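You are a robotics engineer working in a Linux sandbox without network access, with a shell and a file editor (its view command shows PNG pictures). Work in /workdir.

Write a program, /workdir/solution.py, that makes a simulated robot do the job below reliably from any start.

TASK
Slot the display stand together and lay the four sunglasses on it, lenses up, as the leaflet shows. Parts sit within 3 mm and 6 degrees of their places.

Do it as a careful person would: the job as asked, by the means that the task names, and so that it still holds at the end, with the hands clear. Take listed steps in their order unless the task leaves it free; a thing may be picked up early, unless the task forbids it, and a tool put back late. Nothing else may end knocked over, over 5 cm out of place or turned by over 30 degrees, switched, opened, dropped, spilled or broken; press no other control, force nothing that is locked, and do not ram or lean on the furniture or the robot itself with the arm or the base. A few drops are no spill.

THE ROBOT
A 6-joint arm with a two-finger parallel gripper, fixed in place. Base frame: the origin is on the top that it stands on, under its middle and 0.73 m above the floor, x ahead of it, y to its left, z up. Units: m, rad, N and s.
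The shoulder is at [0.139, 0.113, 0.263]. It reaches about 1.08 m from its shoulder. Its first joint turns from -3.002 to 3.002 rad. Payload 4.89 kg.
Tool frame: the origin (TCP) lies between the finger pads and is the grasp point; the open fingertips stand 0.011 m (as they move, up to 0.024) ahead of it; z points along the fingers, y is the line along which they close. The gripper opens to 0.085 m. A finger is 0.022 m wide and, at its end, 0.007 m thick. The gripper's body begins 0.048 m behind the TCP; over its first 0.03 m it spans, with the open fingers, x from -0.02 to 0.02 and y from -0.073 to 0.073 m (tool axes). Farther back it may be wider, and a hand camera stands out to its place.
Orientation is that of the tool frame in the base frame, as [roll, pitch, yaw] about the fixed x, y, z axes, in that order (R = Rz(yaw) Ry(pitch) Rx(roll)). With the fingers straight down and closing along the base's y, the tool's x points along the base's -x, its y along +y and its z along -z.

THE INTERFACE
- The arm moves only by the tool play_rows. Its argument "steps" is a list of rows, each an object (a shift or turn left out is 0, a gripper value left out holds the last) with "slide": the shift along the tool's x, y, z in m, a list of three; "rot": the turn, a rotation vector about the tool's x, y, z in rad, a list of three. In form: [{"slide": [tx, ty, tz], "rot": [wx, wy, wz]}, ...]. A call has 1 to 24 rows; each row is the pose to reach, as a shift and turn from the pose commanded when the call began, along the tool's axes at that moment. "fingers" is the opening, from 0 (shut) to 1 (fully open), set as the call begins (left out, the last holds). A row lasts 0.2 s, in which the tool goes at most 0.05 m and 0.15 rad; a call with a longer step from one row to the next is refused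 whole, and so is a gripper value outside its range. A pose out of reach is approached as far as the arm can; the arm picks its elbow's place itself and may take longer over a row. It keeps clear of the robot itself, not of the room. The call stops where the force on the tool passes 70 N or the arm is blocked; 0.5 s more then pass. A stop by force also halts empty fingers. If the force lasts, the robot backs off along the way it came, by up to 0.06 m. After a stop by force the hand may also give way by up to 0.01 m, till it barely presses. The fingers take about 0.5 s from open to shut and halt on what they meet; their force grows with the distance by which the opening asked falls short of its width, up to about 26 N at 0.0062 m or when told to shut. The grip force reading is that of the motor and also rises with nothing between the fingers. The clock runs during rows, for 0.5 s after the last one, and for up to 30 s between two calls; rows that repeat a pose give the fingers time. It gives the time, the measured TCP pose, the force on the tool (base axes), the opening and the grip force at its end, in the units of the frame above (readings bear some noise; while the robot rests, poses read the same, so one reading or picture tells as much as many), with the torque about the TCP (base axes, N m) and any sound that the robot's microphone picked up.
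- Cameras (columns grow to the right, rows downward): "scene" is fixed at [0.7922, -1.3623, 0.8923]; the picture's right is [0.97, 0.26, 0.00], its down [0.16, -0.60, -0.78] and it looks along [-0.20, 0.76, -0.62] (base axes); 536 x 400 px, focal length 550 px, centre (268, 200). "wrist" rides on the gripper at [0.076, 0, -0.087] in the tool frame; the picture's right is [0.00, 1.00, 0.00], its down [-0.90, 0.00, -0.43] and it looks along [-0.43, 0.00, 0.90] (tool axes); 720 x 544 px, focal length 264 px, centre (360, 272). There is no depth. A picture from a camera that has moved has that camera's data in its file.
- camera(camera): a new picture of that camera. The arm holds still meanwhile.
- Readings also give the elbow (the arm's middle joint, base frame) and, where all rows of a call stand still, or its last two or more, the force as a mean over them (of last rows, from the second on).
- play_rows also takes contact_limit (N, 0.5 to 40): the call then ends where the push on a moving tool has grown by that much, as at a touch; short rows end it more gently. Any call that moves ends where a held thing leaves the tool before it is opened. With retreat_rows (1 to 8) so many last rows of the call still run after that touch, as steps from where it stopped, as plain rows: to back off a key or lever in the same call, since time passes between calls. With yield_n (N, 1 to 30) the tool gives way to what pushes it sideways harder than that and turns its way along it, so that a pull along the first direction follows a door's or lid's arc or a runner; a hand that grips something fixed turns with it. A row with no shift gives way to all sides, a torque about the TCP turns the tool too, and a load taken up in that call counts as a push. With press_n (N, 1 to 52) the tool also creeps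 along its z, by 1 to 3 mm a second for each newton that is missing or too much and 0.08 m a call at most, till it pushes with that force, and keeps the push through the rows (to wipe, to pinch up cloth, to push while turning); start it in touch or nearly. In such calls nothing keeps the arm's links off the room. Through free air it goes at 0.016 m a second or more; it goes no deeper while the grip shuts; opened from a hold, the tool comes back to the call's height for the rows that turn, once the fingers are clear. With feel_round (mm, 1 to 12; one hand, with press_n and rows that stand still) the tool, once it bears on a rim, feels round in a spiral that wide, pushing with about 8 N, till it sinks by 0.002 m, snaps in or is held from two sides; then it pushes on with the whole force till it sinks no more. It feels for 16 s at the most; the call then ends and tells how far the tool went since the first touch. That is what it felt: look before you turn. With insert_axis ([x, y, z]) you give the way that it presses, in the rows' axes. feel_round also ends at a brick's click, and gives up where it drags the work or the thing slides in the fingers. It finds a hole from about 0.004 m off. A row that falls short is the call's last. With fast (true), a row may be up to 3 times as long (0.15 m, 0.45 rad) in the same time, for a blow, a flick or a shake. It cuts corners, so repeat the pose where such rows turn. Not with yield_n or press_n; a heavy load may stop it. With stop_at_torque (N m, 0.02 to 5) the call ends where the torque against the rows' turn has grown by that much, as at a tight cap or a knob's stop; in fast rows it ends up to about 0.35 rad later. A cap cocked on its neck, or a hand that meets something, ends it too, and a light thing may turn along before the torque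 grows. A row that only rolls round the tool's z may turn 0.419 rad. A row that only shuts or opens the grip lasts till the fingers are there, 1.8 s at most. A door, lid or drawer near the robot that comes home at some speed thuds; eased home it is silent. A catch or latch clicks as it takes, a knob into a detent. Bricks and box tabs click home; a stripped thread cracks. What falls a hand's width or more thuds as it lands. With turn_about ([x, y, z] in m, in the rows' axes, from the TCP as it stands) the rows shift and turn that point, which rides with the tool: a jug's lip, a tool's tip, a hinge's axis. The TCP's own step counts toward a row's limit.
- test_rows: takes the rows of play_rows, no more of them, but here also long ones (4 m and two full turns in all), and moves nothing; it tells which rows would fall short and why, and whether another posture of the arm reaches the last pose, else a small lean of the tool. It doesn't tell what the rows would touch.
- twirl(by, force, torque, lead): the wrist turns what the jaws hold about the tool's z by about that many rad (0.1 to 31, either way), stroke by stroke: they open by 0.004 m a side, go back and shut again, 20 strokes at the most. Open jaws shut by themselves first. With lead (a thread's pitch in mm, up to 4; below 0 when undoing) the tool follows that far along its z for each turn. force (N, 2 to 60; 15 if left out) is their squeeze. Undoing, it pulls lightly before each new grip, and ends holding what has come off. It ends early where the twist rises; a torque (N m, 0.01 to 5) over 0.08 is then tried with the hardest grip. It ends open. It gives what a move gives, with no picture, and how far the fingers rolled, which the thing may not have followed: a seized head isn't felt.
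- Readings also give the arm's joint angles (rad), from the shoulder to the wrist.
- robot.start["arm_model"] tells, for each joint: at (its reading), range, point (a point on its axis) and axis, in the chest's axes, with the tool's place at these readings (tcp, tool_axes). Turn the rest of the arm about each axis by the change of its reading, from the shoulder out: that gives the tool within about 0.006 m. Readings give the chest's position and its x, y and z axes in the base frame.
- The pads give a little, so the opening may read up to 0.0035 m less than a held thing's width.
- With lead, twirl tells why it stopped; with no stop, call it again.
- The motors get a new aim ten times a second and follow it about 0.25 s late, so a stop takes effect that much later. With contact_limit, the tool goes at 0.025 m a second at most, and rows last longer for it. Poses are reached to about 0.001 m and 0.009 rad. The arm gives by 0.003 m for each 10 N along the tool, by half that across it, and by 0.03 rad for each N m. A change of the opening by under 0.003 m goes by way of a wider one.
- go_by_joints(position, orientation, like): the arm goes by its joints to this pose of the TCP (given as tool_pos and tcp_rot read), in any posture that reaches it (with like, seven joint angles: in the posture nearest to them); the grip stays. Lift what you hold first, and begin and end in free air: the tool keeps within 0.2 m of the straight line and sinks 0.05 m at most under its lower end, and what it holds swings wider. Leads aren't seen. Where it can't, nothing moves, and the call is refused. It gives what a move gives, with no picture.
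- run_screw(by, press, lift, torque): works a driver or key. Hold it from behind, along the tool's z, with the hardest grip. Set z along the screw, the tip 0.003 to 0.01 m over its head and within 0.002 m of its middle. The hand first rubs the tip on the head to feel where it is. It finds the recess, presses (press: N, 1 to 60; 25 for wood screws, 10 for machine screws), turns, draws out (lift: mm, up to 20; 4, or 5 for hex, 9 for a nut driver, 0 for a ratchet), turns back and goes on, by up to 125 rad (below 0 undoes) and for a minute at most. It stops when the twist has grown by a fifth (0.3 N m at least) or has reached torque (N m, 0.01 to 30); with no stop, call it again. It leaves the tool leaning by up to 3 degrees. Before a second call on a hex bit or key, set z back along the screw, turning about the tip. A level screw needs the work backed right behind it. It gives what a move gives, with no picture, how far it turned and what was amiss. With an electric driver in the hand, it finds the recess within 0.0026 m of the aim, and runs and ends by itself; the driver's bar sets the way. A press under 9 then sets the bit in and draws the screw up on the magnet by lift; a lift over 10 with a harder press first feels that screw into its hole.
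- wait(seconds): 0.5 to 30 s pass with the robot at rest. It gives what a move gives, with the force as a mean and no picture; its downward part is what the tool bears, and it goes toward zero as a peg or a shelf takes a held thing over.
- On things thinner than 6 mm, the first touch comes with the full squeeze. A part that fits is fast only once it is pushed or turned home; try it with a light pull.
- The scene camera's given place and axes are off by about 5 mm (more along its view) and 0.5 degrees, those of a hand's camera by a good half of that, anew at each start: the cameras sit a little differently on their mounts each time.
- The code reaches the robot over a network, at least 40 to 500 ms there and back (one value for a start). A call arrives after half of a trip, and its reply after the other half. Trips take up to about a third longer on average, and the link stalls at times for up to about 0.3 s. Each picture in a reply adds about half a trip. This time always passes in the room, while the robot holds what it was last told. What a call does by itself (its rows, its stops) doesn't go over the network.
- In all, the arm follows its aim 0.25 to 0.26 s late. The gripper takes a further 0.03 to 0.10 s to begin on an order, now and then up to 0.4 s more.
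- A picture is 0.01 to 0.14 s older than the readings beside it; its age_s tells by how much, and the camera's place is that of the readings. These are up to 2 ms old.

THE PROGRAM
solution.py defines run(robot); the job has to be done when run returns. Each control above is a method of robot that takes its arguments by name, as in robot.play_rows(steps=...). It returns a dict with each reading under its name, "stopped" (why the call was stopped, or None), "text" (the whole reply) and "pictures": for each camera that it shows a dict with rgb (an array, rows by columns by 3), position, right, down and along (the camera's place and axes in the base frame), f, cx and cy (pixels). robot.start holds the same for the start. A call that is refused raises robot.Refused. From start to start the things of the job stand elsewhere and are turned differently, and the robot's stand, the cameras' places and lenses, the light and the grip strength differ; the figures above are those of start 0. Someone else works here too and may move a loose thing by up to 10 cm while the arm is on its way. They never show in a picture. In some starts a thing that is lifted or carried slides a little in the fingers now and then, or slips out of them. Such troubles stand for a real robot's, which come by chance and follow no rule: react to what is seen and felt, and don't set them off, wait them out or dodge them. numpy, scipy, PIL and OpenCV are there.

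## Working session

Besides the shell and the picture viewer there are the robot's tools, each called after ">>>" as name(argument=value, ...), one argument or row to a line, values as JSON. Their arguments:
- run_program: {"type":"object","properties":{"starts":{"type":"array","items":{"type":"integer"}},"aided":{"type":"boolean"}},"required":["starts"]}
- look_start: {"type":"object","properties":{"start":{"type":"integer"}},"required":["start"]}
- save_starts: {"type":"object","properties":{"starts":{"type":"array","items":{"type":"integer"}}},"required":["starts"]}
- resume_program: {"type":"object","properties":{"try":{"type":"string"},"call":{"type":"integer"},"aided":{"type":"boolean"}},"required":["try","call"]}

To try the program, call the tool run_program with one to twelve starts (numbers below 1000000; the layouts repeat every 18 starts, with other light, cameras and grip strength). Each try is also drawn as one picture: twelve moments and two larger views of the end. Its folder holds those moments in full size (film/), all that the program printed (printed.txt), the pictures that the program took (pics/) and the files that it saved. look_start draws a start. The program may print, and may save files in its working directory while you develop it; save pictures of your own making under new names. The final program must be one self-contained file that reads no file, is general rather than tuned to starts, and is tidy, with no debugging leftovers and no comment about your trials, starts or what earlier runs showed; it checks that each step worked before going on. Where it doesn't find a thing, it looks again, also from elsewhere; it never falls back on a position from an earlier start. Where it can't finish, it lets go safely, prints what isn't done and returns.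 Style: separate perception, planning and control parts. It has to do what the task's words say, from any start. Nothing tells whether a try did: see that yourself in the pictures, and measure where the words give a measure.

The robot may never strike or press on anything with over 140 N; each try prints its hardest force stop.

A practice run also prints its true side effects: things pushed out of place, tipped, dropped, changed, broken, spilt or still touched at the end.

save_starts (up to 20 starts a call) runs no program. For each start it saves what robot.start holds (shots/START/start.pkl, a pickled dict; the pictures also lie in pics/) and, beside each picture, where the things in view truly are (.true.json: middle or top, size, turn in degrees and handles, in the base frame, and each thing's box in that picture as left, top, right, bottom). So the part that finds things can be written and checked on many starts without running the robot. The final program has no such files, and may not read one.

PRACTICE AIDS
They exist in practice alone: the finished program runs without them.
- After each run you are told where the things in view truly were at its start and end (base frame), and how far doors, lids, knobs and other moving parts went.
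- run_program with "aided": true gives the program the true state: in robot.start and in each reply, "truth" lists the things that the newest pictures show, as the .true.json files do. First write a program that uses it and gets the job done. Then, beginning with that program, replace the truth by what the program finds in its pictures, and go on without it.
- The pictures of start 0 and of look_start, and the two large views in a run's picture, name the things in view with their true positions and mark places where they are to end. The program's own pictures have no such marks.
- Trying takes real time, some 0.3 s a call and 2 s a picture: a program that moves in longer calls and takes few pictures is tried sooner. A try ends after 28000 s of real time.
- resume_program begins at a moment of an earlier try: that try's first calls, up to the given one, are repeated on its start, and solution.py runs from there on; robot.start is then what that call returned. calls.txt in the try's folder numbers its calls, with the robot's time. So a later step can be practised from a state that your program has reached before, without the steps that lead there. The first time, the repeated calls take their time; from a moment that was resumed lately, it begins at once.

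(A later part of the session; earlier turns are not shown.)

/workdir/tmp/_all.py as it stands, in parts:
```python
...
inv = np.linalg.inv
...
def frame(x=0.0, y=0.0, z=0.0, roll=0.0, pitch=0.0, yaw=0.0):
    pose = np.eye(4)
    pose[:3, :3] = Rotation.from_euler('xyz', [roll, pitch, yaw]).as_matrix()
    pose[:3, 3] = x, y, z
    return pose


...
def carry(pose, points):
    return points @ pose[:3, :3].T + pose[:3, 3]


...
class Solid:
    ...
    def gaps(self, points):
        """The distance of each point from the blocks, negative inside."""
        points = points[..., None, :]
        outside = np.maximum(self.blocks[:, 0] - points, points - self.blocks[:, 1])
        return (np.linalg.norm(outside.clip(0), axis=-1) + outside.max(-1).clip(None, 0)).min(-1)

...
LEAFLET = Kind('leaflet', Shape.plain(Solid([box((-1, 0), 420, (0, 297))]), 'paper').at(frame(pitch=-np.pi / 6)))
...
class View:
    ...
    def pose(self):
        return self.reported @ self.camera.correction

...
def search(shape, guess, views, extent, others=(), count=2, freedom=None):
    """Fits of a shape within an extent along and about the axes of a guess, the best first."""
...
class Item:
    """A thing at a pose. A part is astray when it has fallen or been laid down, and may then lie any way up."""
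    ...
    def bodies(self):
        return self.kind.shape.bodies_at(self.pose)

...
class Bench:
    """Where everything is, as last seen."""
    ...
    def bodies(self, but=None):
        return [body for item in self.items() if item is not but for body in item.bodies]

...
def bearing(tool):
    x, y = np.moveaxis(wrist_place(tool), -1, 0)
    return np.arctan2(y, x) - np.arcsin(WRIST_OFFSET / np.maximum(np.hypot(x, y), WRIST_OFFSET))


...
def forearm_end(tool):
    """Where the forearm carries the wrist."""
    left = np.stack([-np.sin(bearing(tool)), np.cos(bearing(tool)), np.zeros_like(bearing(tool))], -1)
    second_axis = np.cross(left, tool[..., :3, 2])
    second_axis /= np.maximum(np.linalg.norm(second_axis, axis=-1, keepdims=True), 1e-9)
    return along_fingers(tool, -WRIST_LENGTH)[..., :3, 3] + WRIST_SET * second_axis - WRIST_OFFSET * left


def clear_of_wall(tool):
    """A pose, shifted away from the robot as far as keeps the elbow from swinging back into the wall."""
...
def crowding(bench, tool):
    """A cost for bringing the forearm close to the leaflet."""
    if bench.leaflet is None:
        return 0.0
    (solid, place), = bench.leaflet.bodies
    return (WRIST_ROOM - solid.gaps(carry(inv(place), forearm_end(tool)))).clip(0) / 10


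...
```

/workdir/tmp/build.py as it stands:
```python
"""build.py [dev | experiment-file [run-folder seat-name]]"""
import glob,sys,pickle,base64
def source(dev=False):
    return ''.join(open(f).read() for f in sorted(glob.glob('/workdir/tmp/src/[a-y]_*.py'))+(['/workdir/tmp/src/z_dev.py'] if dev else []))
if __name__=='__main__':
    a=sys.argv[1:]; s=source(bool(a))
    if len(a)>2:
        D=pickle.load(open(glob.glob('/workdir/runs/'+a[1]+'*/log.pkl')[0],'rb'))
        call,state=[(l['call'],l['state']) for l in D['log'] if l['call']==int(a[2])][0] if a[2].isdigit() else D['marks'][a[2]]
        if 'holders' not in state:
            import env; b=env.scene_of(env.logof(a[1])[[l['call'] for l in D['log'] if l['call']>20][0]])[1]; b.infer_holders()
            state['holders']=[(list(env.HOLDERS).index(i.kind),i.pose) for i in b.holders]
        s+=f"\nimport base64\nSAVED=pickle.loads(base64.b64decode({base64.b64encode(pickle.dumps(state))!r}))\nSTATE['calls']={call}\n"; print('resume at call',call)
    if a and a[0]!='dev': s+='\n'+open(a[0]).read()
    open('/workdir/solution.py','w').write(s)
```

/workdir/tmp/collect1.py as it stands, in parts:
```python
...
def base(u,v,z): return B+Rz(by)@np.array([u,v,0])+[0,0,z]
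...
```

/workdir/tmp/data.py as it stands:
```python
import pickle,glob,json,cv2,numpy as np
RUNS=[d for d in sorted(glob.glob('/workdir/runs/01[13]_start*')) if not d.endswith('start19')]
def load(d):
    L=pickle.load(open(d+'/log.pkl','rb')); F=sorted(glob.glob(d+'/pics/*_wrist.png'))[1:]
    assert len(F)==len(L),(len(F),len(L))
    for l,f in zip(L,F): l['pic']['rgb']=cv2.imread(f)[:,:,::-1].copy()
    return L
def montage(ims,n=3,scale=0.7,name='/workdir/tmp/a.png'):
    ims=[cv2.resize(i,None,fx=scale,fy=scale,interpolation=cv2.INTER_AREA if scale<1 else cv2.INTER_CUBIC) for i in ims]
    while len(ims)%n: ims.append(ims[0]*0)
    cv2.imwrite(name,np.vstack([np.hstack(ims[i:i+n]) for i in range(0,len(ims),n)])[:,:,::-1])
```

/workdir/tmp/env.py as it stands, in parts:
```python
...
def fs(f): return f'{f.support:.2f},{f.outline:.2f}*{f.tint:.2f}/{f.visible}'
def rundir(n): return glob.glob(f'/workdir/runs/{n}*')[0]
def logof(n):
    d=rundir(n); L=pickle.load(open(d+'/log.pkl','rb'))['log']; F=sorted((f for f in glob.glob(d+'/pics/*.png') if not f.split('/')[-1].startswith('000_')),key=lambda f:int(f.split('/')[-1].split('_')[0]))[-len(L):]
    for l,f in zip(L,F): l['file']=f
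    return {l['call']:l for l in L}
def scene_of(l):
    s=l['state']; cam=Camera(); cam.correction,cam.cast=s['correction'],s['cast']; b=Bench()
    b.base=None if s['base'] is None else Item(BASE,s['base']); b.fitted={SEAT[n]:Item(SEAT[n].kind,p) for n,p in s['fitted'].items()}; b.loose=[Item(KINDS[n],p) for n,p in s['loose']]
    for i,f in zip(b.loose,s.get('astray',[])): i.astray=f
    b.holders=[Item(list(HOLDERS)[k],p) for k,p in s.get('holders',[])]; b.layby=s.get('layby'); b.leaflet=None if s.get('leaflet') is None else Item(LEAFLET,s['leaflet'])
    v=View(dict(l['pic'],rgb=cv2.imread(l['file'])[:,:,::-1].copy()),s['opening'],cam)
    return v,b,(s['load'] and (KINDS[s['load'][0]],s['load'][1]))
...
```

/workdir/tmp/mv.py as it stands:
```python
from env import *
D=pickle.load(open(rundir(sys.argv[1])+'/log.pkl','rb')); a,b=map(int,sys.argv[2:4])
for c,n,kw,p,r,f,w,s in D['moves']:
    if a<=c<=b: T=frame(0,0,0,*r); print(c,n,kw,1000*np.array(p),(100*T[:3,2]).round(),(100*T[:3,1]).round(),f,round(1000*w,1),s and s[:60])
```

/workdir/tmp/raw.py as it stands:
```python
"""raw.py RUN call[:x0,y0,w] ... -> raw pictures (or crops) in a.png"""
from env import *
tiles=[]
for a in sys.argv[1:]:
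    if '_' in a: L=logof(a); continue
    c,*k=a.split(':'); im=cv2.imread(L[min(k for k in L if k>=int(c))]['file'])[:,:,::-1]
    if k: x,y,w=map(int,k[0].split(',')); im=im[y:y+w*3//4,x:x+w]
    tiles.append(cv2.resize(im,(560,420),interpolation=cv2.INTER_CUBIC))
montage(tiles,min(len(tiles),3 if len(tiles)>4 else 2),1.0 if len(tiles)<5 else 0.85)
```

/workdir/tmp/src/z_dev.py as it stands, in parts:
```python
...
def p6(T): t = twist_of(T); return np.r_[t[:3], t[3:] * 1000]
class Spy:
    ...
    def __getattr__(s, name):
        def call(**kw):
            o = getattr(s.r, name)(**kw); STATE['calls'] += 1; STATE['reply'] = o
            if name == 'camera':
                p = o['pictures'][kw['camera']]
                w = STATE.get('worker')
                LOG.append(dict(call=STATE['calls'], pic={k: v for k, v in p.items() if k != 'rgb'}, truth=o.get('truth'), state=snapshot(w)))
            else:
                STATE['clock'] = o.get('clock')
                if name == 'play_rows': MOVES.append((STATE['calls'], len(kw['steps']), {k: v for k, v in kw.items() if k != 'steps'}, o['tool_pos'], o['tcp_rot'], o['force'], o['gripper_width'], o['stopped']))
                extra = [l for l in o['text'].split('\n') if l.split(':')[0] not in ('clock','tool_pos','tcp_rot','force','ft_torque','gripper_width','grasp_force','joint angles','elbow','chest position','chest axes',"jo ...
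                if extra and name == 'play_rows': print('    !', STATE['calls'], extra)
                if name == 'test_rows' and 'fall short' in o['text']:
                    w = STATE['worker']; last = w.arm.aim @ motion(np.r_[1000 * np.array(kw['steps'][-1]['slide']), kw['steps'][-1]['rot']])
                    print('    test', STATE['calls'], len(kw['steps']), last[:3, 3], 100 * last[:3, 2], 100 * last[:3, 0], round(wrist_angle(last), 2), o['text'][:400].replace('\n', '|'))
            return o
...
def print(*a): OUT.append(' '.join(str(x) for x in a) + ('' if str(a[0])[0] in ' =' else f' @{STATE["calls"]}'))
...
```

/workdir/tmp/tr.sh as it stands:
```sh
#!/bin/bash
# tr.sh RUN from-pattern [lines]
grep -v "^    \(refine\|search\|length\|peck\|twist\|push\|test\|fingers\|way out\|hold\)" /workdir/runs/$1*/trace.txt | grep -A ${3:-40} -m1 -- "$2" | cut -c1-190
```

```bash
cd /workdir/tmp; python3 why.py 059_start102 538 sign; python3 why.py 059_start103 692 sign; python3 why.py 059_start99 396 "board of step 2"; ./tr.sh 059_start99 "DROP 333" 24
```

```text
[ 280.92 -163.89   21.71] [[ 0.67  0.75  0.01]
 [-0.01  0.02 -1.  ]
 [-0.75  0.67  0.02]] layby [649.56 133.26   0.    -0.     0.     0.15]
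t 4.764679670333862 finite 331 395
room -1.3 table True todo 7.1 tilt 0.80 w 15.6 [ 87. -13. -66.] [ 0. 71. 71.]
room -4.8 table True todo 7.3 tilt 0.80 w 15.6 [ 87. -13. -66.] [ 0. 71. 71.]
room -22.8 table True todo 6.7 tilt 0.80 w 15.6 [ 87.  13. -66.] [ -0. -71.  71.]
{(15.6, True, np.False_, np.True_): 4}
shifts []
push []
[ 332.09 -130.26   22.74] [[ 1.   -0.03  0.  ]
 [-0.   -0.01  1.  ]
 [-0.03 -1.   -0.01]] layby [648.24  94.88   0.    -0.     0.     1.05]
t 4.677405118942261 finite 321 395
room -1.0 table True todo 6.4 tilt 0.77 w 15.6 [ 87.  13. -66.] [ -0. -71.  71.]
room -1.0 table True todo 6.7 tilt 0.77 w 15.6 [ 87.  13. -66.] [ -0. -71.  71.]
room -1.6 table True todo 6.4 tilt 0.77 w 15.6 [ 87. -13. -66.] [ 0. 71. 71.]
{(15.6, True, np.False_, np.True_): 4}
shifts []
push []
[ 349.55 -539.35   14.35] [[ 0.99 -0.11 -0.03]
 [ 0.11  0.92  0.38]
 [-0.02 -0.38  0.93]] layby [598.72 129.9   -0.     0.    -0.    -3.84]
t 8.151947975158691 finite 346 706
room 1.4 table True todo 1.2 tilt 0.39 w 50 [64.  0. 21.] [   0.    0. -100.]
room 1.4 table True todo 1.2 tilt 0.39 w 50 [ 64.   0. -21.] [  0.   0. 100.]
room 1.4 table True todo 1.2 tilt 0.39 w 50 [64.  0. 21.] [   0.    0. -100.]
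room 0.5 table True todo 0.0 tilt 0.39 w 50 [76.  0. 20.] [   0.    0. -100.]
room 0.5 table True todo 0.0 tilt 0.41 w 50 [76.  0. 20.] [ 12.   0. -99.]
room 0.4 table True todo 1.2 tilt 0.39 w 50 [64.  0. 19.] [   0.    0. -100.]
room -0.3 table False todo 0.0 tilt 0.50 w 50 [76.  0. 20.] [-35.   0. -94.]
room -0.3 table False todo 0.0 tilt 0.47 w 50 [76.  0. 20.] [ 24.   0. -97.]
room -0.4 table False todo 1.4 tilt 0.48 w 50 [ 59.   0. -20.] [26.  0. 97.]
room -3.3 table False todo inf tilt 0.39 w 50 [ 30.   0. -15.] [  0.   0. 100.]
room -3.3 table False todo inf tilt 0.39 w 50 [30.  0. 15.] [   0.    0. -100.]
room -3.3 table False todo inf tilt 0.48 w 50 [ 4.  0. 15.] [-26.   0. -97.]
{(50, True, np.True_, np.True_): 4, (50, True, np.False_, np.True_): 28, (50, False, np.False_, np.True_): 352, (50, False, np.False_, np.False_): 308}
shifts [array([ -0.88, -19.98])]
push []
  DROP 333 board [ 333.6 -537.1  145.5] in stand [ -70.5 -106.9  145.5]
board of step 2: the board slipped out of the fingers @335
    anyway ['0.99,0.99*0.95/490', '0.99,0.99*0.95/490', '0.94,0.93*1.00/497'] [ 349.5 -539.2   14.2]
    anyway ['0.97,0.96*0.93/448', '0.97,0.96*0.93/448', '0.97,0.96*0.93/448'] [ 349.6 -539.5   14. ]
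  examine 350 True [ 349.6 -539.5   14. ] [-99.4  11.    2.7] [  1.7  38.  -92.5]
    grasp False 50 [ 64.   0. -21.] [  0.   0. 100.] cost 0.23 room 1.2 at [ 349.6 -539.5   14. ] tilt 0.39
board of step 2: the fingers met something on the way to the board @356
    anyway ['0.96,0.95*0.94/444', '0.96,0.95*0.94/444', '0.96,0.95*0.93/444'] [ 349.4 -539.3   14. ]
  examine 373 True [ 349.4 -539.3   14. ] [ 99.4 -11.   -2.6] [  1.8  37.8 -92.6]
    grasp False 50 [ 64.   0. -21.] [  0.   0. 100.] cost 0.23 room 1.3 at [ 349.4 -539.3   14. ] tilt 0.39
board of step 2: the fingers met something on the way to the board @378
    anyway ['0.98,0.97*0.93/443', '0.98,0.97*0.93/443', '0.98,0.97*0.93/443'] [ 349.5 -539.4   14.4]
  examine 394 True [ 349.5 -539.4   14.4] [ 99.4 -11.   -2.7] [ -1.7 -37.9  92.5]
    no grasp [ 349.5 -539.4   14.4]
board of step 2: the board cannot be gripped where it lies @394
    anyway ['0.98,0.97*0.94/443', '0.98,0.97*0.94/443', '0.98,0.97*0.93/443'] [ 349.4 -539.4   14. ]
  examine 409 True [ 349.4 -539.4   14. ] [ 99.4 -11.   -2.6] [  1.8  38.  -92.5]
    no grasp [ 349.4 -539.4   14. ]
board of step 2: the board cannot be gripped where it lies @409
    anyway ['0.97,0.96*0.93/445', '0.97,0.96*0.93/445', '0.97,0.96*0.93/445'] [ 349.5 -539.5   13.8]
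  examine 424 True [ 349.5 -539.5   13.8] [ 99.4 -11.   -2.5] [ -1.9 -37.7  92.6]
    no grasp [ 349.5 -539.5   13.8]
board of step 2: the board cannot be gripped where it lies @424
    anyway ['0.97,0.96*0.94/444', '0.97,0.96*0.94/444', '0.96,0.96*0.94/443'] [ 349.5 -539.4   14. ]
  examine 439 True [ 349.5 -539.4   14. ] [ 99.4 -11.   -2.5] [ -1.9 -37.8  92.5]
```

```bash
cd /workdir/tmp; grep -A150 "DROP 406" ../runs/059_start103/trace.txt | grep -v "^    \(refine\|search\|test\|way out\)" | cut -c1-150 | awk '/twist|peck/{n++; if(n%6!=1) next} {print}' | head -60; ./tr.sh 059_start103 "DROP 859" 34; grep -B16 -m1 "does not go all the way" ../runs/059_start99/trace.txt | cut -c1-150
```

```text
  DROP 406 post [ 275.7 -479.8  250.2] in stand [-133.2  -64.3  250.2]
    ! 407 ['heard: thud']
second post: the post slipped out of the fingers @408
    anyway ['0.98,0.95*0.99/372', '0.98,0.95*0.99/372', '0.98,0.95*0.99/372'] [ 279.  -564.3   21.4]
    anyway ['0.97,0.95*0.98/307', '0.97,0.95*0.98/307', '0.97,0.95*0.98/307'] [ 279.2 -564.8   20.8]
  examine 420 True [ 277.3 -569.2   20.3] [ 88.9 -39.6  23.1] [-38.2 -91.8 -10.3]
    layby [648.2  94.9   0.   -0.    0.    1. ]
    grasp False 14 [ -0. -24. -50.] [  0. 100.   0.] cost 0.29 room 4.3 at [ 277.3 -569.2   20.3] tilt 0.26
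    ! 428 ['the forearm leant on something, up to 42 N', 'hardest press of base, trunk or arm so far: 42 N']
    ! 429 ['hardest press of base, trunk or arm so far: 42 N']
    fingers 0 13.7 [ 0.1 -0.5  0.2]
    ! 430 ['hardest press of base, trunk or arm so far: 42 N']
    ! 431 ['hardest press of base, trunk or arm so far: 42 N']
    ! 433 ['hardest press of base, trunk or arm so far: 42 N']
    ! 434 ['hardest press of base, trunk or arm so far: 42 N']
    ! 435 ['hardest press of base, trunk or arm so far: 42 N']
    ! 436 ['hardest press of base, trunk or arm so far: 42 N']
    ! 437 ['hardest press of base, trunk or arm so far: 42 N']
    fingers 21 20.6 [-1.2  0.7  1.4]
    ! 438 ['hardest press of base, trunk or arm so far: 42 N']
  laid 438 [  -19.2     2.4     6.8  -914.2  1583.5 -1583.5] tool [-64.2  28.3  80.3] [  -0.3    0.1 -100. ]
    ! 439 ['hardest press of base, trunk or arm so far: 42 N']
    ! 441 ['hardest press of base, trunk or arm so far: 42 N']
    anyway ['0.96,0.96*0.99/360', '0.96,0.96*0.99/360', '0.92,0.91*0.99/360'] [627.2  98.5   7.3]
  examine 442 True [631.3  96.2   6.8] [49.3 87.   0. ] [ 87.  -49.3  -0. ]
    grasp True 14 [ 0.  0. 62.] [  0. -46. -89.] cost 0.0 room 20.0 at [631.3  96.2   6.8] tilt 1.09
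    ! 444 ['hardest press of base, trunk or arm so far: 42 N']
    ! 445 ['hardest press of base, trunk or arm so far: 42 N']
    ! 446 ['hardest press of base, trunk or arm so far: 42 N']
    ! 447 ['hardest press of base, trunk or arm so far: 42 N']
    fingers 0 14.2 [-1.1 -0.1 -0.4]
    ! 448 ['hardest press of base, trunk or arm so far: 42 N']
    ! 449 ['hardest press of base, trunk or arm so far: 42 N']
    ! 450 ['hardest press of base, trunk or arm so far: 42 N']
    ! 451 ['hardest press of base, trunk or arm so far: 42 N']
    ! 452 ['hardest press of base, trunk or arm so far: 42 N']
    length 0.71,0.70*0.65/113 [ 2.8  0.   0.1  0.3 -0.7  0. ]
    ! 454 ['hardest press of base, trunk or arm so far: 42 N']
    ! 455 ['hardest press of base, trunk or arm so far: 42 N']
    ! 456 ['hardest press of base, trunk or arm so far: 42 N']
    peck 456 1 [-0.3  8.3 13.8  0.  -0.3  2.7] [-0.9  0.1  0.5]
    ! 457 ['hardest press of base, trunk or arm so far: 42 N']
    hold [2.8 0.  0.4 0.3 3.  0. ]
    ! 458 ['hardest press of base, trunk or arm so far: 42 N']
    ! 459 ['hardest press of base, trunk or arm so far: 42 N']
    ! 460 ['hardest press of base, trunk or arm so far: 42 N']
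    ! 461 ['hardest press of base, trunk or arm so far: 42 N']
    ! 462 ['hardest press of base, trunk or arm so far: 42 N']
    ! 463 ['hardest press of base, trunk or arm so far: 42 N']
    ! 464 ['hardest press of base, trunk or arm so far: 42 N']
    ! 465 ['hardest press of base, trunk or arm so far: 42 N']
    twist 465 [ 0.4 -2.5 14.1 -4.   1.6  1.7] [-1.5  0.2  2.6]
    ! 466 ['hardest press of base, trunk or arm so far: 42 N']
    ! 467 ['hardest press of base, trunk or arm so far: 42 N']
    ! 468 ['hardest press of base, trunk or arm so far: 42 N']
    ! 469 ['hardest press of base, trunk or arm so far: 42 N']
    ! 470 ['hardest press of base, trunk or arm so far: 42 N']
    ! 471 ['hardest press of base, trunk or arm so far: 42 N']
    ! 472 ['hardest press of base, trunk or arm so far: 42 N']
    ! 473 ['hardest press of base, trunk or arm so far: 42 N']
  DROP 859 white sunglasses [ 515.7 -381.7  109.5] in stand [ 98.8  51.1 109.5]
    ! 860 ['hardest press of base, trunk or arm so far: 42 N']
    ! 861 ['hardest press of base, trunk or arm so far: 42 N']
white sunglasses: the white sunglasses slipped out of the fingers @861
    ! 862 ['hardest press of base, trunk or arm so far: 42 N']
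    ! 863 ['hardest press of base, trunk or arm so far: 42 N']
    ! 865 ['hardest press of base, trunk or arm so far: 42 N']
    ! 867 ['hardest press of base, trunk or arm so far: 42 N']
    ! 869 ['hardest press of base, trunk or arm so far: 42 N']
    anyway ['0.91,0.91*0.50/160', '0.91,0.91*0.50/182', '0.88,0.88*0.50/218'] [ 555.9 -424.8   54.1]
    ! 871 ['hardest press of base, trunk or arm so far: 42 N']
    ! 873 ['hardest press of base, trunk or arm so far: 42 N']
    anyway ['0.90,0.90*0.44/201', '0.78,0.78*0.47/231', '0.75,0.72*0.40/198'] [ 533.8 -396.5   54.1]
  examine 874 True [ 523.8 -394.5   55.2] [-18.5 -98.3  -2.3] [-92.8  16.7  33.4]
    ! 875 ['hardest press of base, trunk or arm so far: 42 N']
    ! 877 ['hardest press of base, trunk or arm so far: 42 N']
    anyway ['0.69,0.68*0.80/210', '0.85,0.85*0.39/236', '0.76,0.74*0.42/216'] [ 535.  -398.2   52.1]
  examine 878 True [ 526.6 -396.9   57.7] [27.7 95.2 12.7] [-89.5  20.8  39.4]
    no grasp [ 526.6 -396.9   57.7]
    ! 880 ['hardest press of base, trunk or arm so far: 42 N']
    ! 881 ['hardest press of base, trunk or arm so far: 42 N']
    ! 882 ['hardest press of base, trunk or arm so far: 42 N']
    ! 883 ['hardest press of base, trunk or arm so far: 42 N']
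  shoved 883 [ 550.  -402.3   80.3] [  -0.   -0. -100.] [-19.5   4.5   0. ] room 4.1
    ! 884 ['hardest press of base, trunk or arm so far: 42 N']
    ! 886 ['hardest press of base, trunk or arm so far: 42 N']
    anyway ['0.82,0.80*0.32/137', '0.58,0.55*0.44/231', '0.63,0.62*0.39/79'] [ 539.5 -405.    51.3]
  examine 887 False [ 507.2 -392.3   57.7] [27.7 95.2 12.7] [-89.5  20.8  39.4]
white sunglasses: the white sunglasses is not where it was @887
    ! 888 ['hardest press of base, trunk or arm so far: 42 N']
    ! 889 ['hardest press of base, trunk or arm so far: 42 N']
    ! 891 ['hardest press of base, trunk or arm so far: 42 N']
    ! 893 ['hardest press of base, trunk or arm so far: 42 N']
    ! 895 ['hardest press of base, trunk or arm so far: 42 N']
    anyway ['0.77,0.72*0.50/280', '0.65,0.63*0.50/244', '0.65,0.61*0.50/287'] [ 548.1 -366.2   77.5]
== first cheek call 16 clock 58.6 cpu 23
    search 0.96,0.96*0.99/195 0.96,0.95*0.99/195 0.69,0.65*0.91/194 0.62,0.57*1.00/187 0.67,0.62*0.91/194 [ 0.  -0.1 -0.1  2.2 -0.2 -1.3]
    length 0.97,0.96*0.99/195 [ 0.  -0.1 -0.1  2.2 -0.2 -1.3]
    test 19 3 [ 294.3 -114.7   88.9] [   0.     0.2 -100. ] [-100.     1.2   -0. ] 0.98 would fall short: row 3 (row 3: the arm would meet the robot's
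    grasp True 6 [-26.   0.  32.] [-12.   0. -99.] cost 0.0 room 12.1 at [ 311.  -116.9   46.5] tilt 0.12
    fingers 0 6.1 [ 0.3  0.3 -0.9]
    length 0.88,0.87*0.92/68 [ 0.5 -0.   0.2  0.4 -1.1 -0.3]
    refine 0.99,0.98*0.99/399 [-0.4 -0.1 -0.   0.  -0.  -0.1]
    refine 0.99,0.98*0.99/399 [-0. -0. -0.  0. -0.  0.]
    peck 31 1 [  3.5   7.7  14.5  -0.9 -38.3  -2. ] [-0.4 -0.8  0.2]
    hold [-0.5 -0.   0.4  0.4  3.7 -0.3]
    peck 34 0 [  4.5   0.1  10.1  -2.1 -41.3  -1.9] [-1.  -0.7 -0.3]
    peck 35 1 [ -0.9   0.1   9.9  -2.  -41.3   0.1] [ 1.  -0.1 -0.3]
    peck 37 0 [ -0.4   0.4   1.6  -2.  -41.3  -0.9] [ 0.1 -0.1  0.3]
    peck 38 1 [ -0.4   0.5   2.    2.1 -25.3  -2.3] [-0.4 -1.2 -0.7]
    peck 39 1 [ -0.5   0.3   1.8   2.1 -24.3  -2.3] [ 0.2 -0.4  0.6]
first cheek: the cheek does not go all the way in @39
```

```bash
cd /workdir/tmp; sed -i "s/and 'as much as was asked; the commanded pose now lies' not in l\]/and 'as much as was asked; the commanded pose now lies' not in l and 'hardest press' not in l]/" src/z_dev.py; sed -i 's/|way out\\|hold\\)"/|way out\\|hold\\|! [0-9]* \\[.hardest\\)"/' tr.sh; cat tr.sh; python3 mv.py 059_start103 421 431; grep -h "leant\|rammed\|touched" ../runs/0[4-5]*/trace.txt | cut -c1-100 | sort | uniq -c | sort -rn | head; grep -l "leant" ../runs/0[4-5]*/trace.txt; cat > t103.py <<'E'
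from env import *
run='059_start103'
L=logof(run); M={m[0]:m for m in pickle.load(open(rundir(run)+'/log.pkl','rb'))['moves']}
v,b,h=scene_of(L[420]); print('leaflet',b.leaflet and p6(b.leaflet.pose))
for c in range(424,431):
    if c in M:
        m=M[c]; T=frame(*1000*np.array(m[3]),*m[4]); print(c,T[:3,3],forearm_end(T),bearing(T),crowding(b,T), clear_of_wall(T)[:3,3]-T[:3,3])
E
python3 t103.py; grep "^leaflet\|  leaflet" ../runs/05[89]*/trace.txt | cut -c1-120; grep "^428\|^ *428" ../runs/059_start103/calls.txt | cut -c1-300
```

```text
#!/bin/bash
# tr.sh RUN from-pattern [lines]
grep -v "^    \(refine\|search\|length\|peck\|twist\|push\|test\|fingers\|way out\|hold\|! [0-9]* \[.hardest\)" /workdir/runs/$1*/trace.txt | grep -A ${3:-40} -m1 -- "$2" | cut -c1-190
421 4 {} [ 223.8 -585.   174.6] [   0.   -0. -100.] [ 92. -38.   0.] [-0.7, 1.2, -0.7] 19.9 None
422 24 {} [578.7 114.  281. ] [  -0.   -0. -100.] [  0. 100.  -0.] [0.0, -0.5, -0.3] 19.9 None
423 2 {} [579.4 114.6 281. ] [   0.    0. -100.] [  0. 100.   0.] [-0.4, -1.1, -0.2] 19.9 None
426 20 {'fingers': 0.24705882352941178} [ 282.1 -519.5  160. ] [ 25.   1. -97.] [ 89. -40.  23.] [-0.5, 0.5, 0.3] 20.9 None
427 9 {} [ 281.8 -519.    92.1] [ 25.   1. -97.] [ 89. -40.  23.] [-0.7, -0.4, -0.3] 20.9 None
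428 11 {'contact_limit': 4} [ 292.9 -518.3   49. ] [ 25.   1. -97.] [ 89. -40.  23.] [-0.5, -0.1, 0.2] 20.9 None
429 2 {'fingers': 0.0} [ 292.8 -518.2   49.1] [ 25.   1. -97.] [ 89. -40.  23.] [0.1, -0.5, 0.2] 13.7 None
430 2 {} [ 291.  -523.3   50.6] [ 25.   1. -97.] [ 89. -40.  23.] [-0.2, -0.1, -0.1] 13.7 None
431 5 {} [ 290.9 -523.1   80.1] [ 25.   1. -97.] [ 89. -40.  23.] [-0.5, -0.2, -0.8] 13.7 None
      1 end 372 50 330 [-0.1293, 0.0583, 0.6386] ['the forearm leant on something, up to 37 N'] @19
      1 end 356 150 330 [-0.1049, -0.0016, 0.6558] ['the upper arm leant on something, up to 86 N'] @10
      1 end 340 -20 300 [-0.1358, 0.133, 0.6148] ['the forearm leant on something, up to 53 N'] @32
      1 end 332 0 250 [-0.1223, 0.1047, 0.6331] ['the forearm leant on something, up to 83 N'] @71
      1 end 324 50 330 [-0.1788, 0.0928, 0.6019] ['the forearm leant on something, up to 61 N'] @31
      1 end 308 150 330 [-0.1644, -0.0054, 0.6221] ['the upper arm leant on something, up to 109 N'] @16
      1     ! 71 ['the forearm leant on something, up to 83 N', 'hardest press of base, trunk or arm so far:
      1     ! 428 ['the forearm leant on something, up to 42 N', 'hardest press of base, trunk or arm so far
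      1     ! 33 ['the forearm leant on something, up to 60 N', 'hardest press of base, trunk or arm so far:
      1     ! 32 ['the forearm leant on something, up to 71 N', 'hardest press of base, trunk or arm so far:
../runs/042_start49/trace.txt
../runs/044_start49/trace.txt
../runs/044_start58/trace.txt
../runs/059_start103/trace.txt
../runs/059_start98/trace.txt
leaflet [ 213.44 -461.97    0.      0.     -0.    106.8 ]
426 [ 282.1 -519.5  160. ] [  82.63 -428.32  393.41] -1.5180089146999287 0.0 [0. 0. 0.]
427 [ 281.8 -519.    92.1] [  82.52 -427.37  325.38] -1.5181425654376357 0.0 [0. 0. 0.]
428 [ 292.9 -518.3   49. ] [  91.7  -429.6   281.73] -1.4971318443278658 3.054705803650683 [0. 0. 0.]
429 [ 292.8 -518.2   49.1] [  91.62 -429.48  281.84] -1.4973059151135135 3.0537187234913743 [0. 0. 0.]
430 [ 291.  -523.3   50.6] [  90.18 -434.01  283.44] -1.501358854905354 3.0950273396064767 [0. 0. 0.]
../runs/058_start90/trace.txt:  leaflet [ 227.7 -410.1   -0.    -0.    -0.    -4.3]
../runs/058_start91/trace.txt:  leaflet [ 214.9 -492.     0.    -0.     0.  -158.3]
../runs/058_start92/trace.txt:  leaflet [ 222.8 -409.1    0.    -0.    -0.   -47.1]
../runs/058_start93/trace.txt:  leaflet [ 131.6 -540.5   -0.     0.    -0.  -118.2]
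../runs/058_start94/trace.txt:  leaflet [ 124.  -427.8   -0.    -0.    -0.   125.4]
../runs/058_start95/trace.txt:  leaflet [ 169.4 -483.     0.     0.     0.  -244.7]
../runs/058_start96/trace.txt:  leaflet None
../runs/058_start97/trace.txt:  leaflet [ 169.  -534.6    0.    -0.     0.  -103.2]
../runs/059_start100/trace.txt:  leaflet [ 179.7 -510.3    0.     0.    -0.   -70.9]
../runs/059_start101/trace.txt:  leaflet None
../runs/059_start102/trace.txt:  leaflet [ 173.6 -528.1    0.     0.     0.   128.2]
../runs/059_start103/trace.txt:  leaflet [ 213.4 -462.     0.     0.    -0.   106.8]
../runs/059_start98/trace.txt:  leaflet [ 217.2 -431.3   -0.    -0.    -0.   129.5]
../runs/059_start99/trace.txt:  leaflet [ 132.2 -514.8   -0.    -0.    -0.   171.9]
428 858.0 s play_rows
```

View /workdir/runs/059_start103/film.png

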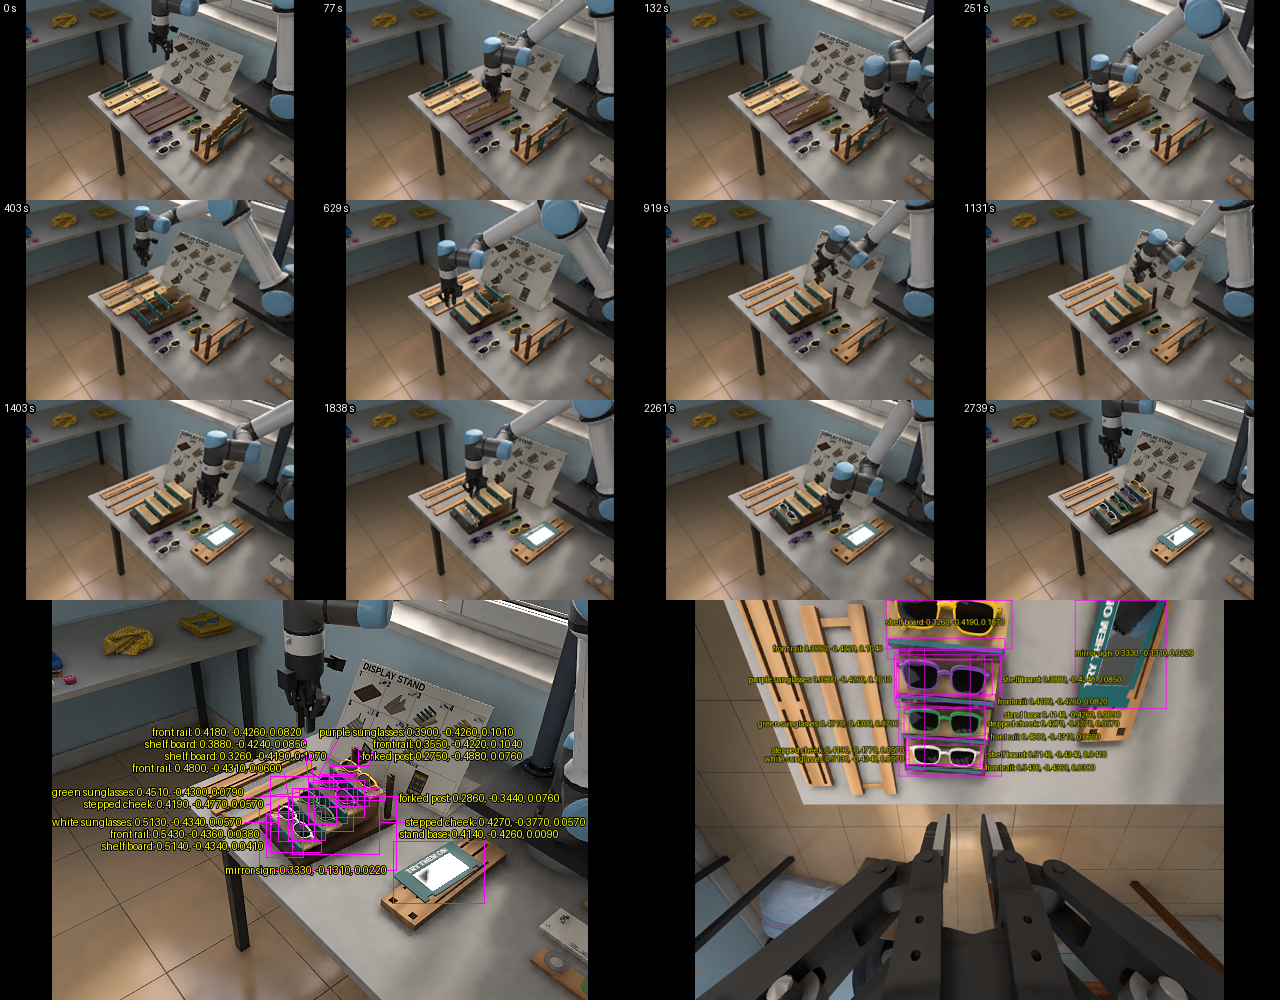

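```bash
cd /workdir/tmp; grep -n -B6 -A3 "leant" ../runs/059_start98/trace.txt | cut -c1-170; python3 raw.py 059_start101 15 058_start96 15; grep -B2 "  leaflet" ../runs/059_start101/trace.txt ../runs/058_start96/trace.txt | cut -c1-200
```

```text
907-    anyway ['0.95,0.95*0.46/348', '0.92,0.92*0.46/345', '0.86,0.85*0.50/123'] [ 391.9 -472.8  113.1]
908-    search 0.63,0.58*0.22/445 0.67,0.63*0.18/428 0.63,0.60*0.16/419 0.38,0.33*0.29/373 0.39,0.33*0.26/367 [  205.3  -105.5     0.      0.     -0.  -1601. ]
909-    anyway ['0.97,0.97*0.96/234', '0.74,0.71*0.75/231', '0.59,0.58*0.78/181'] [ 391.8 -472.8  113.8]
910-  examine 1070 True [ 381.8 -473.8  115.9] [ 10.3 -99.3  -5.3] [-88.9 -11.6  44.4]
911-    grasp True 35 [34.  4. 31.] [-11. -35. -93.] cost 0.0 room 1.5 at [ 381.8 -473.8  115.9] tilt 0.76
912-    way out [0. 0.]
913:    ! 1074 ['the forearm leant on something, up to 4 N']
914:    ! 1075 ['the forearm leant on something, up to 4 N']
915-    fingers 0 33.2 [-0.6  0.7  0.8]
916-    length 0.90,0.89*0.83/104 [-0.1  0.   0.1  1.5 -0.5 -6.6]
917-    search 0.92,0.91*0.79/104 0.76,0.76*0.87/103 0.80,0.79*0.82/102 [-1.5 -0.  -0.4  2.  37.1 -7.2]
../runs/059_start101/trace.txt-    search 1.00,1.00*0.79/245 0.86,0.85*0.80/91 0.75,0.74*0.83/92 0.78,0.76*0.70/249 0.74,0.73*0.63/91 [-199.   175.2    0.    -0.    -0.    34.1]
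../runs/059_start101/trace.txt-    search 0.43,0.34*0.88/462 0.35,0.28*0.91/446 0.30,0.24*0.78/425 0.30,0.24*0.77/578 0.31,0.24*0.78/568 [  34.1   -2.4    0.    -0.    -0.  -196.5]
../runs/059_start101/trace.txt:  leaflet None
--
../runs/058_start96/trace.txt-    search 1.00,1.00*0.68/340 0.82,0.81*0.66/340 0.80,0.78*0.57/340 0.79,0.77*0.57/339 0.55,0.52*0.45/354 [-121.8  153.4    0.    -0.     0.   -70.7]
../runs/058_start96/trace.txt-    search 0.38,0.29*0.91/365 0.28,0.22*0.85/354 0.34,0.29*0.47/1012 0.30,0.25*0.54/999 0.30,0.25*0.47/997 [ 13.8 -84.2  -0.   -0.   -0.  -49.9]
../runs/058_start96/trace.txt:  leaflet None
```

View /workdir/tmp/a.png

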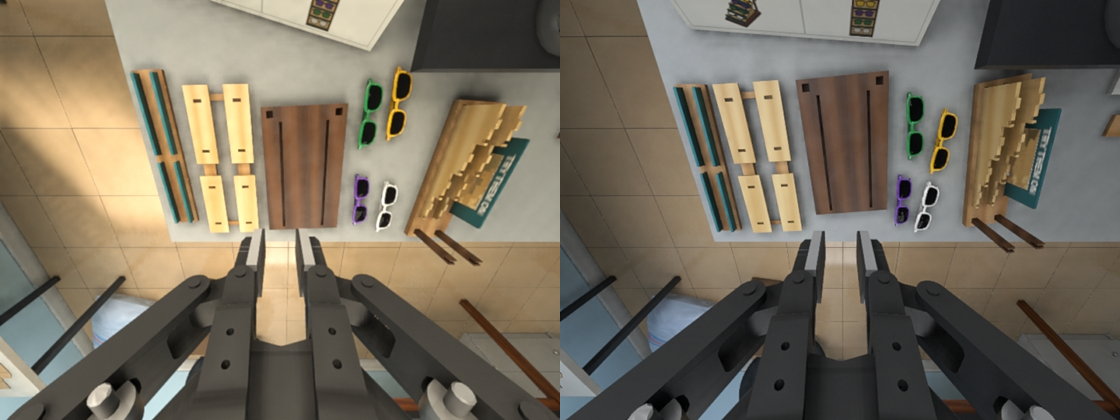

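```bash
cd /workdir/tmp; cat > tleaf.py <<'E'
from env import *
for d in sorted(glob.glob('/workdir/runs/05[289]_start*'))[int(sys.argv[1])::2]:
    L=logof(d.split('/')[-1]); calls=sorted(L)
    if len(calls)<9 or calls[0]>5: continue
    ref=L[calls[7]]; _,b,_=scene_of(ref)
    V=[scene_of(dict(L[c],state=dict(ref['state'],opening=20)))[0] for c in calls[:7]]
    old=b.leaflet; b.leaflet=None; out=[]
    for views in ([V[6],V[0],V[4],V[5]], [V[6],V[0],V[4],V[5],V[1],V[2]],[V[6],V[1],V[2]]):
        t=time.time(); f=search(LEAFLET.shape, frame(160,-460), views, (140,160,0,0,0,0.45), b.bodies(), 4)
        out.append(f'{fs(f[0])} {p6(f[0].pose)[[0,1,5]].round()} {time.time()-t:.0f}s')
    print(d[-11:], p6(b.base.pose)[:2].round(), *out, sep=' | ')
E
python3 tleaf.py 0 > l0.txt & python3 tleaf.py 1 > l1.txt; wait; cat l0.txt l1.txt
```

```text
052_start84 | [ 397. -443.] | 0.81,0.79*0.97/499 [ 172. -519.  128.] 3s | 0.90,0.87*0.96/573 [ 168. -523.  126.] 4s | 0.92,0.89*0.96/364 [ 169. -522.  128.] 2s
052_start86 | [ 399. -420.] | 0.77,0.76*0.94/788 [ 218. -488.   20.] 4s | 0.83,0.82*0.95/953 [ 222. -489.   16.] 5s | 0.86,0.85*0.94/441 [ 220. -488.   18.] 2s
052_start88 | [ 434. -446.] | 0.75,0.75*0.97/387 [ 164. -483.  -21.] 4s | 0.72,0.72*0.96/520 [ 164. -483.  -20.] 5s | 0.97,0.97*0.96/374 [ 160. -482.  -22.] 2s
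058_start90 | [ 474. -379.] | 0.89,0.89*0.95/492 [ 228. -410.   -4.] 4s | 0.83,0.80*0.94/633 [ 225. -413.  -22.] 5s | 0.83,0.80*0.94/440 [ 226. -405.   11.] 2s
058_start92 | [ 434. -339.] | 0.78,0.78*0.95/762 [ 223. -409.  -47.] 4s | 0.76,0.75*0.95/913 [ 223. -409.  -47.] 5s | 0.84,0.82*0.94/445 [ 222. -414.  -66.] 2s
058_start94 | [ 375. -380.] | 0.86,0.86*0.95/205 [ 124. -428.  125.] 4s | 1.00,0.98*0.94/346 [ 120. -439.  125.] 5s | 1.00,0.98*0.94/346 [ 120. -439.  125.] 2s
058_start96 | [ 299. -426.] | 0.38,0.29*0.91/365 [ 174. -544.  -50.] 4s | 0.74,0.71*0.95/599 [  89. -503.  -65.] 4s | 0.29,0.26*0.76/322 [ 205. -589. -119.] 3s
59_start100 | [ 364. -394.] | 0.77,0.76*0.97/726 [ 180. -510.  -71.] 4s | 0.70,0.67*0.96/900 [ 180. -512.  -71.] 5s | 0.78,0.76*0.96/434 [ 178. -512.  -87.] 2s
59_start102 | [ 397. -443.] | 0.81,0.81*0.96/512 [ 174. -528.  128.] 3s | 0.79,0.78*0.94/635 [ 173. -528.  133.] 4s | 0.70,0.70*0.93/384 [ 172. -530.  129.] 2s
059_start98 | [ 440. -439.] | 0.79,0.79*0.96/653 [ 217. -431.  130.] 3s | 0.78,0.76*0.95/762 [ 216. -438.  143.] 4s | 0.83,0.80*0.94/415 [ 217. -435.  116.] 2s
052_start85 | [ 414. -426.] | 0.70,0.69*0.96/747 [ 215. -471.  107.] 3s | 0.73,0.70*0.95/905 [ 212. -459.  122.] 5s | 0.74,0.73*0.94/446 [ 214. -464.  107.] 2s
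052_start87 | [ 427. -436.] | 0.93,0.93*0.95/212 [ 104. -472. -295.] 4s | 0.84,0.82*0.95/365 [ 100. -469. -296.] 5s | 0.91,0.91*0.95/355 [ 100. -469. -296.] 2s
052_start89 | [ 469. -431.] | 0.94,0.93*0.94/487 [ 229. -516.   45.] 3s | 0.79,0.79*0.93/601 [ 231. -518.   34.] 5s | 0.93,0.91*0.93/401 [ 230. -516.   42.] 2s
058_start91 | [ 455. -432.] | 0.74,0.68*0.96/563 [ 215. -492. -158.] 4s | 0.77,0.74*0.96/699 [ 211. -491. -166.] 5s | 0.80,0.72*0.96/444 [ 215. -492. -159.] 2s
058_start93 | [ 386. -429.] | 0.78,0.78*0.96/235 [ 132. -540. -118.] 4s | 0.76,0.69*0.96/379 [ 132. -540. -102.] 5s | 0.69,0.64*0.95/374 [ 132. -542. -119.] 2s
058_start95 | [ 462. -435.] | 0.92,0.91*0.95/368 [ 169. -483. -245.] 4s | 0.77,0.73*0.95/534 [ 169. -483. -246.] 5s | 0.87,0.72*0.95/416 [ 173. -486. -243.] 2s
058_start97 | [ 451. -432.] | 0.83,0.82*0.96/371 [ 169. -535. -103.] 4s | 0.80,0.79*0.95/522 [ 171. -538. -119.] 4s | 0.78,0.77*0.96/393 [ 171. -538. -117.] 2s
59_start101 | [ 348. -383.] | 0.43,0.34*0.88/462 [ 194. -462. -196.] 4s | 0.35,0.29*0.88/508 [ 201. -463.   26.] 5s | 0.29,0.24*0.93/293 [ 192. -461.   22.] 2s
59_start103 | [ 413. -426.] | 0.79,0.78*0.96/752 [ 213. -462.  107.] 4s | 0.82,0.79*0.95/889 [ 213. -462.  107.] 5s | 0.89,0.89*0.94/427 [ 211. -473.  108.] 2s
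059_start99 | [ 409. -434.] | 0.92,0.91*0.96/254 [ 132. -515.  172.] 4s | 0.86,0.86*0.96/358 [ 130. -523.  187.] 4s | 0.96,0.96*0.96/323 [ 129. -527.  174.] 2s
```

```bash
cd /workdir/tmp; python3 - <<'E'
s=open('tleaf.py').read()
s=s.replace("for views in ([V[6],V[0],V[4],V[5]], [V[6],V[0],V[4],V[5],V[1],V[2]],[V[6],V[1],V[2]]):","for views in ([V[6],V[0],V[4],V[5],V[1],V[2]],[V[6],V[0],V[1],V[2]]):")
s=s.replace("frame(160,-460), views, (140,160,0,0,0,0.45), b.bodies(), 4)","frame(*b.base.pose[:2,3]-(250,60)), views, (90,100,0,0,0,0.45), b.bodies(), 6)")
open('tleaf.py','w').write(s)
E
python3 tleaf.py 0 > l0.txt & python3 tleaf.py 1 > l1.txt; wait; cat l0.txt l1.txt; python3 raw.py 059_start101 2 4 6 15
```

```text
052_start84 | [ 397. -443.] | 0.82,0.78*0.96/615 [ 173. -522.  127.] 4s | 0.92,0.89*0.96/492 [ 169. -522.  127.] 2s
052_start86 | [ 399. -420.] | 0.82,0.80*0.95/953 [ 222. -489.   16.] 5s | 0.89,0.88*0.95/639 [ 222. -489.   15.] 3s
052_start88 | [ 434. -446.] | 0.73,0.73*0.96/520 [ 164. -483.  -20.] 5s | 0.73,0.73*0.96/520 [ 164. -483.  -20.] 3s
058_start90 | [ 474. -379.] | 0.81,0.77*0.94/637 [ 227. -405.   12.] 6s | 0.81,0.77*0.94/637 [ 227. -405.   12.] 4s
058_start92 | [ 434. -339.] | 0.76,0.75*0.95/913 [ 223. -409.  -47.] 5s | 0.82,0.81*0.94/645 [ 223. -409.  -48.] 3s
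058_start94 | [ 375. -380.] | 1.00,0.98*0.94/346 [ 120. -439.  125.] 4s | 1.00,0.98*0.94/346 [ 120. -439.  125.] 2s
058_start96 | [ 299. -426.] | 0.82,0.78*0.94/598 [  89. -504.  -65.] 4s | 0.81,0.77*0.93/331 [  89. -504.  -65.] 2s
59_start100 | [ 364. -394.] | 0.73,0.68*0.96/854 [ 174. -509.  -64.] 5s | 0.74,0.72*0.96/593 [ 179. -512.  -79.] 2s
59_start102 | [ 397. -443.] | 0.79,0.78*0.94/639 [ 173. -527.  133.] 5s | 0.76,0.75*0.94/528 [ 173. -527.  133.] 3s
059_start98 | [ 440. -439.] | 0.77,0.75*0.95/762 [ 216. -438.  143.] 5s | 0.81,0.80*0.94/604 [ 216. -434.  117.] 3s
052_start85 | [ 414. -426.] | 0.69,0.68*0.95/928 [ 214. -464.  107.] 5s | 0.78,0.76*0.95/620 [ 212. -460.  121.] 3s
052_start87 | [ 427. -436.] | 0.86,0.84*0.95/377 [ 104. -471. -293.] 5s | 0.86,0.84*0.95/377 [ 104. -471. -293.] 3s
052_start89 | [ 469. -431.] | 0.83,0.81*0.94/602 [ 232. -517.   42.] 5s | 0.83,0.81*0.94/602 [ 232. -517.   42.] 3s
058_start91 | [ 455. -432.] | 0.75,0.72*0.96/697 [ 211. -491. -166.] 5s | 0.73,0.69*0.96/633 [ 214. -490. -154.] 3s
058_start93 | [ 386. -429.] | 0.66,0.62*0.95/381 [ 130. -540. -118.] 5s | 0.74,0.69*0.95/389 [ 132. -542. -120.] 3s
058_start95 | [ 462. -435.] | 0.77,0.73*0.95/534 [ 169. -483. -246.] 5s | 0.77,0.73*0.95/534 [ 169. -483. -246.] 3s
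058_start97 | [ 451. -432.] | 0.79,0.78*0.95/523 [ 171. -538. -120.] 5s | 0.79,0.78*0.95/523 [ 171. -538. -120.] 3s
59_start101 | [ 348. -383.] | 0.34,0.30*0.89/542 [ 199. -463.    9.] 4s | 0.39,0.31*0.90/322 [ 195. -444.  -64.] 2s
59_start103 | [ 413. -426.] | 0.83,0.80*0.95/890 [ 213. -462.  107.] 5s | 0.96,0.96*0.94/596 [ 210. -463.  106.] 3s
059_start99 | [ 409. -434.] | 0.85,0.84*0.96/354 [ 129. -515.  187.] 5s | 0.88,0.86*0.96/354 [ 129. -527.  174.] 3s
```

View /workdir/tmp/a.png

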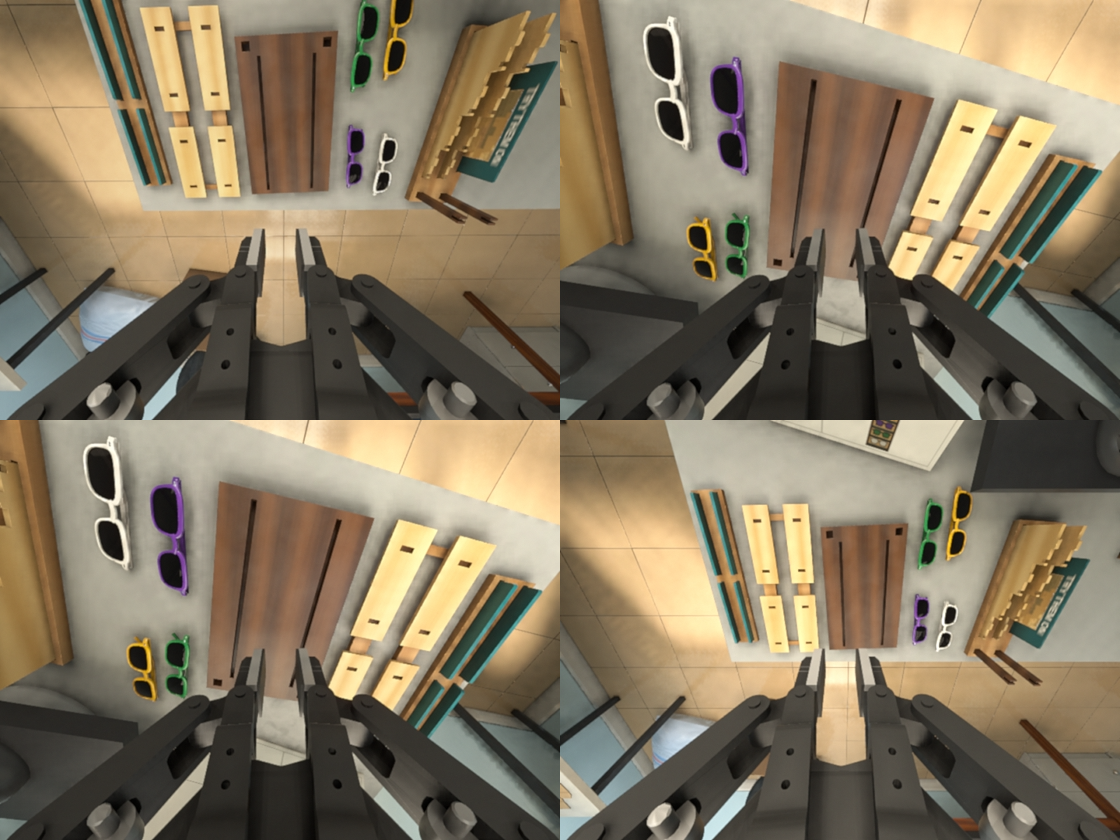

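```bash
cd /workdir/tmp; cat > tgap.py <<'E'
from env import *
for d in sorted(glob.glob('/workdir/runs/05[89]_start*')):
    P=pickle.load(open(d+'/log.pkl','rb')); leaf=P['log'][-1]['state']['leaflet']
    if leaf is None: continue
    b=Bench(); b.leaflet=Item(LEAFLET,leaf); (solid,place),=b.leaflet.bodies
    g=[(float(solid.gaps(carry(inv(place),forearm_end(frame(*1000*np.array(m[3]),*m[4]))))),m[0]) for m in P['moves']]
    g.sort(); out=[]
    for x,c in g:
        if all(abs(c-k)>6 for _,k in out): out.append((round(x),c))
        if len(out)==4: break
    print(d[-11:],out)
E
python3 tgap.py
```

```text
058_start90 [(124, 160), (126, 184), (130, 477), (142, 432)]
058_start91 [(91, 285), (100, 514), (110, 278), (136, 559)]
058_start92 [(116, 393), (135, 292), (136, 94), (138, 122)]
058_start93 [(157, 297), (166, 100), (168, 324), (169, 124)]
058_start94 [(142, 151), (144, 97), (173, 392), (177, 321)]
058_start95 [(87, 198), (120, 393), (138, 436), (162, 293)]
058_start97 [(91, 210), (155, 405), (167, 308), (168, 127)]
59_start100 [(85, 238), (131, 113), (135, 136), (138, 325)]
59_start102 [(95, 263), (121, 181), (126, 159), (167, 488)]
59_start103 [(39, 430), (83, 264), (98, 640), (98, 206)]
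059_start98 [(73, 1074), (80, 245), (92, 149), (94, 171)]
059_start99 [(132, 277), (139, 204), (147, 538), (148, 355)]
```

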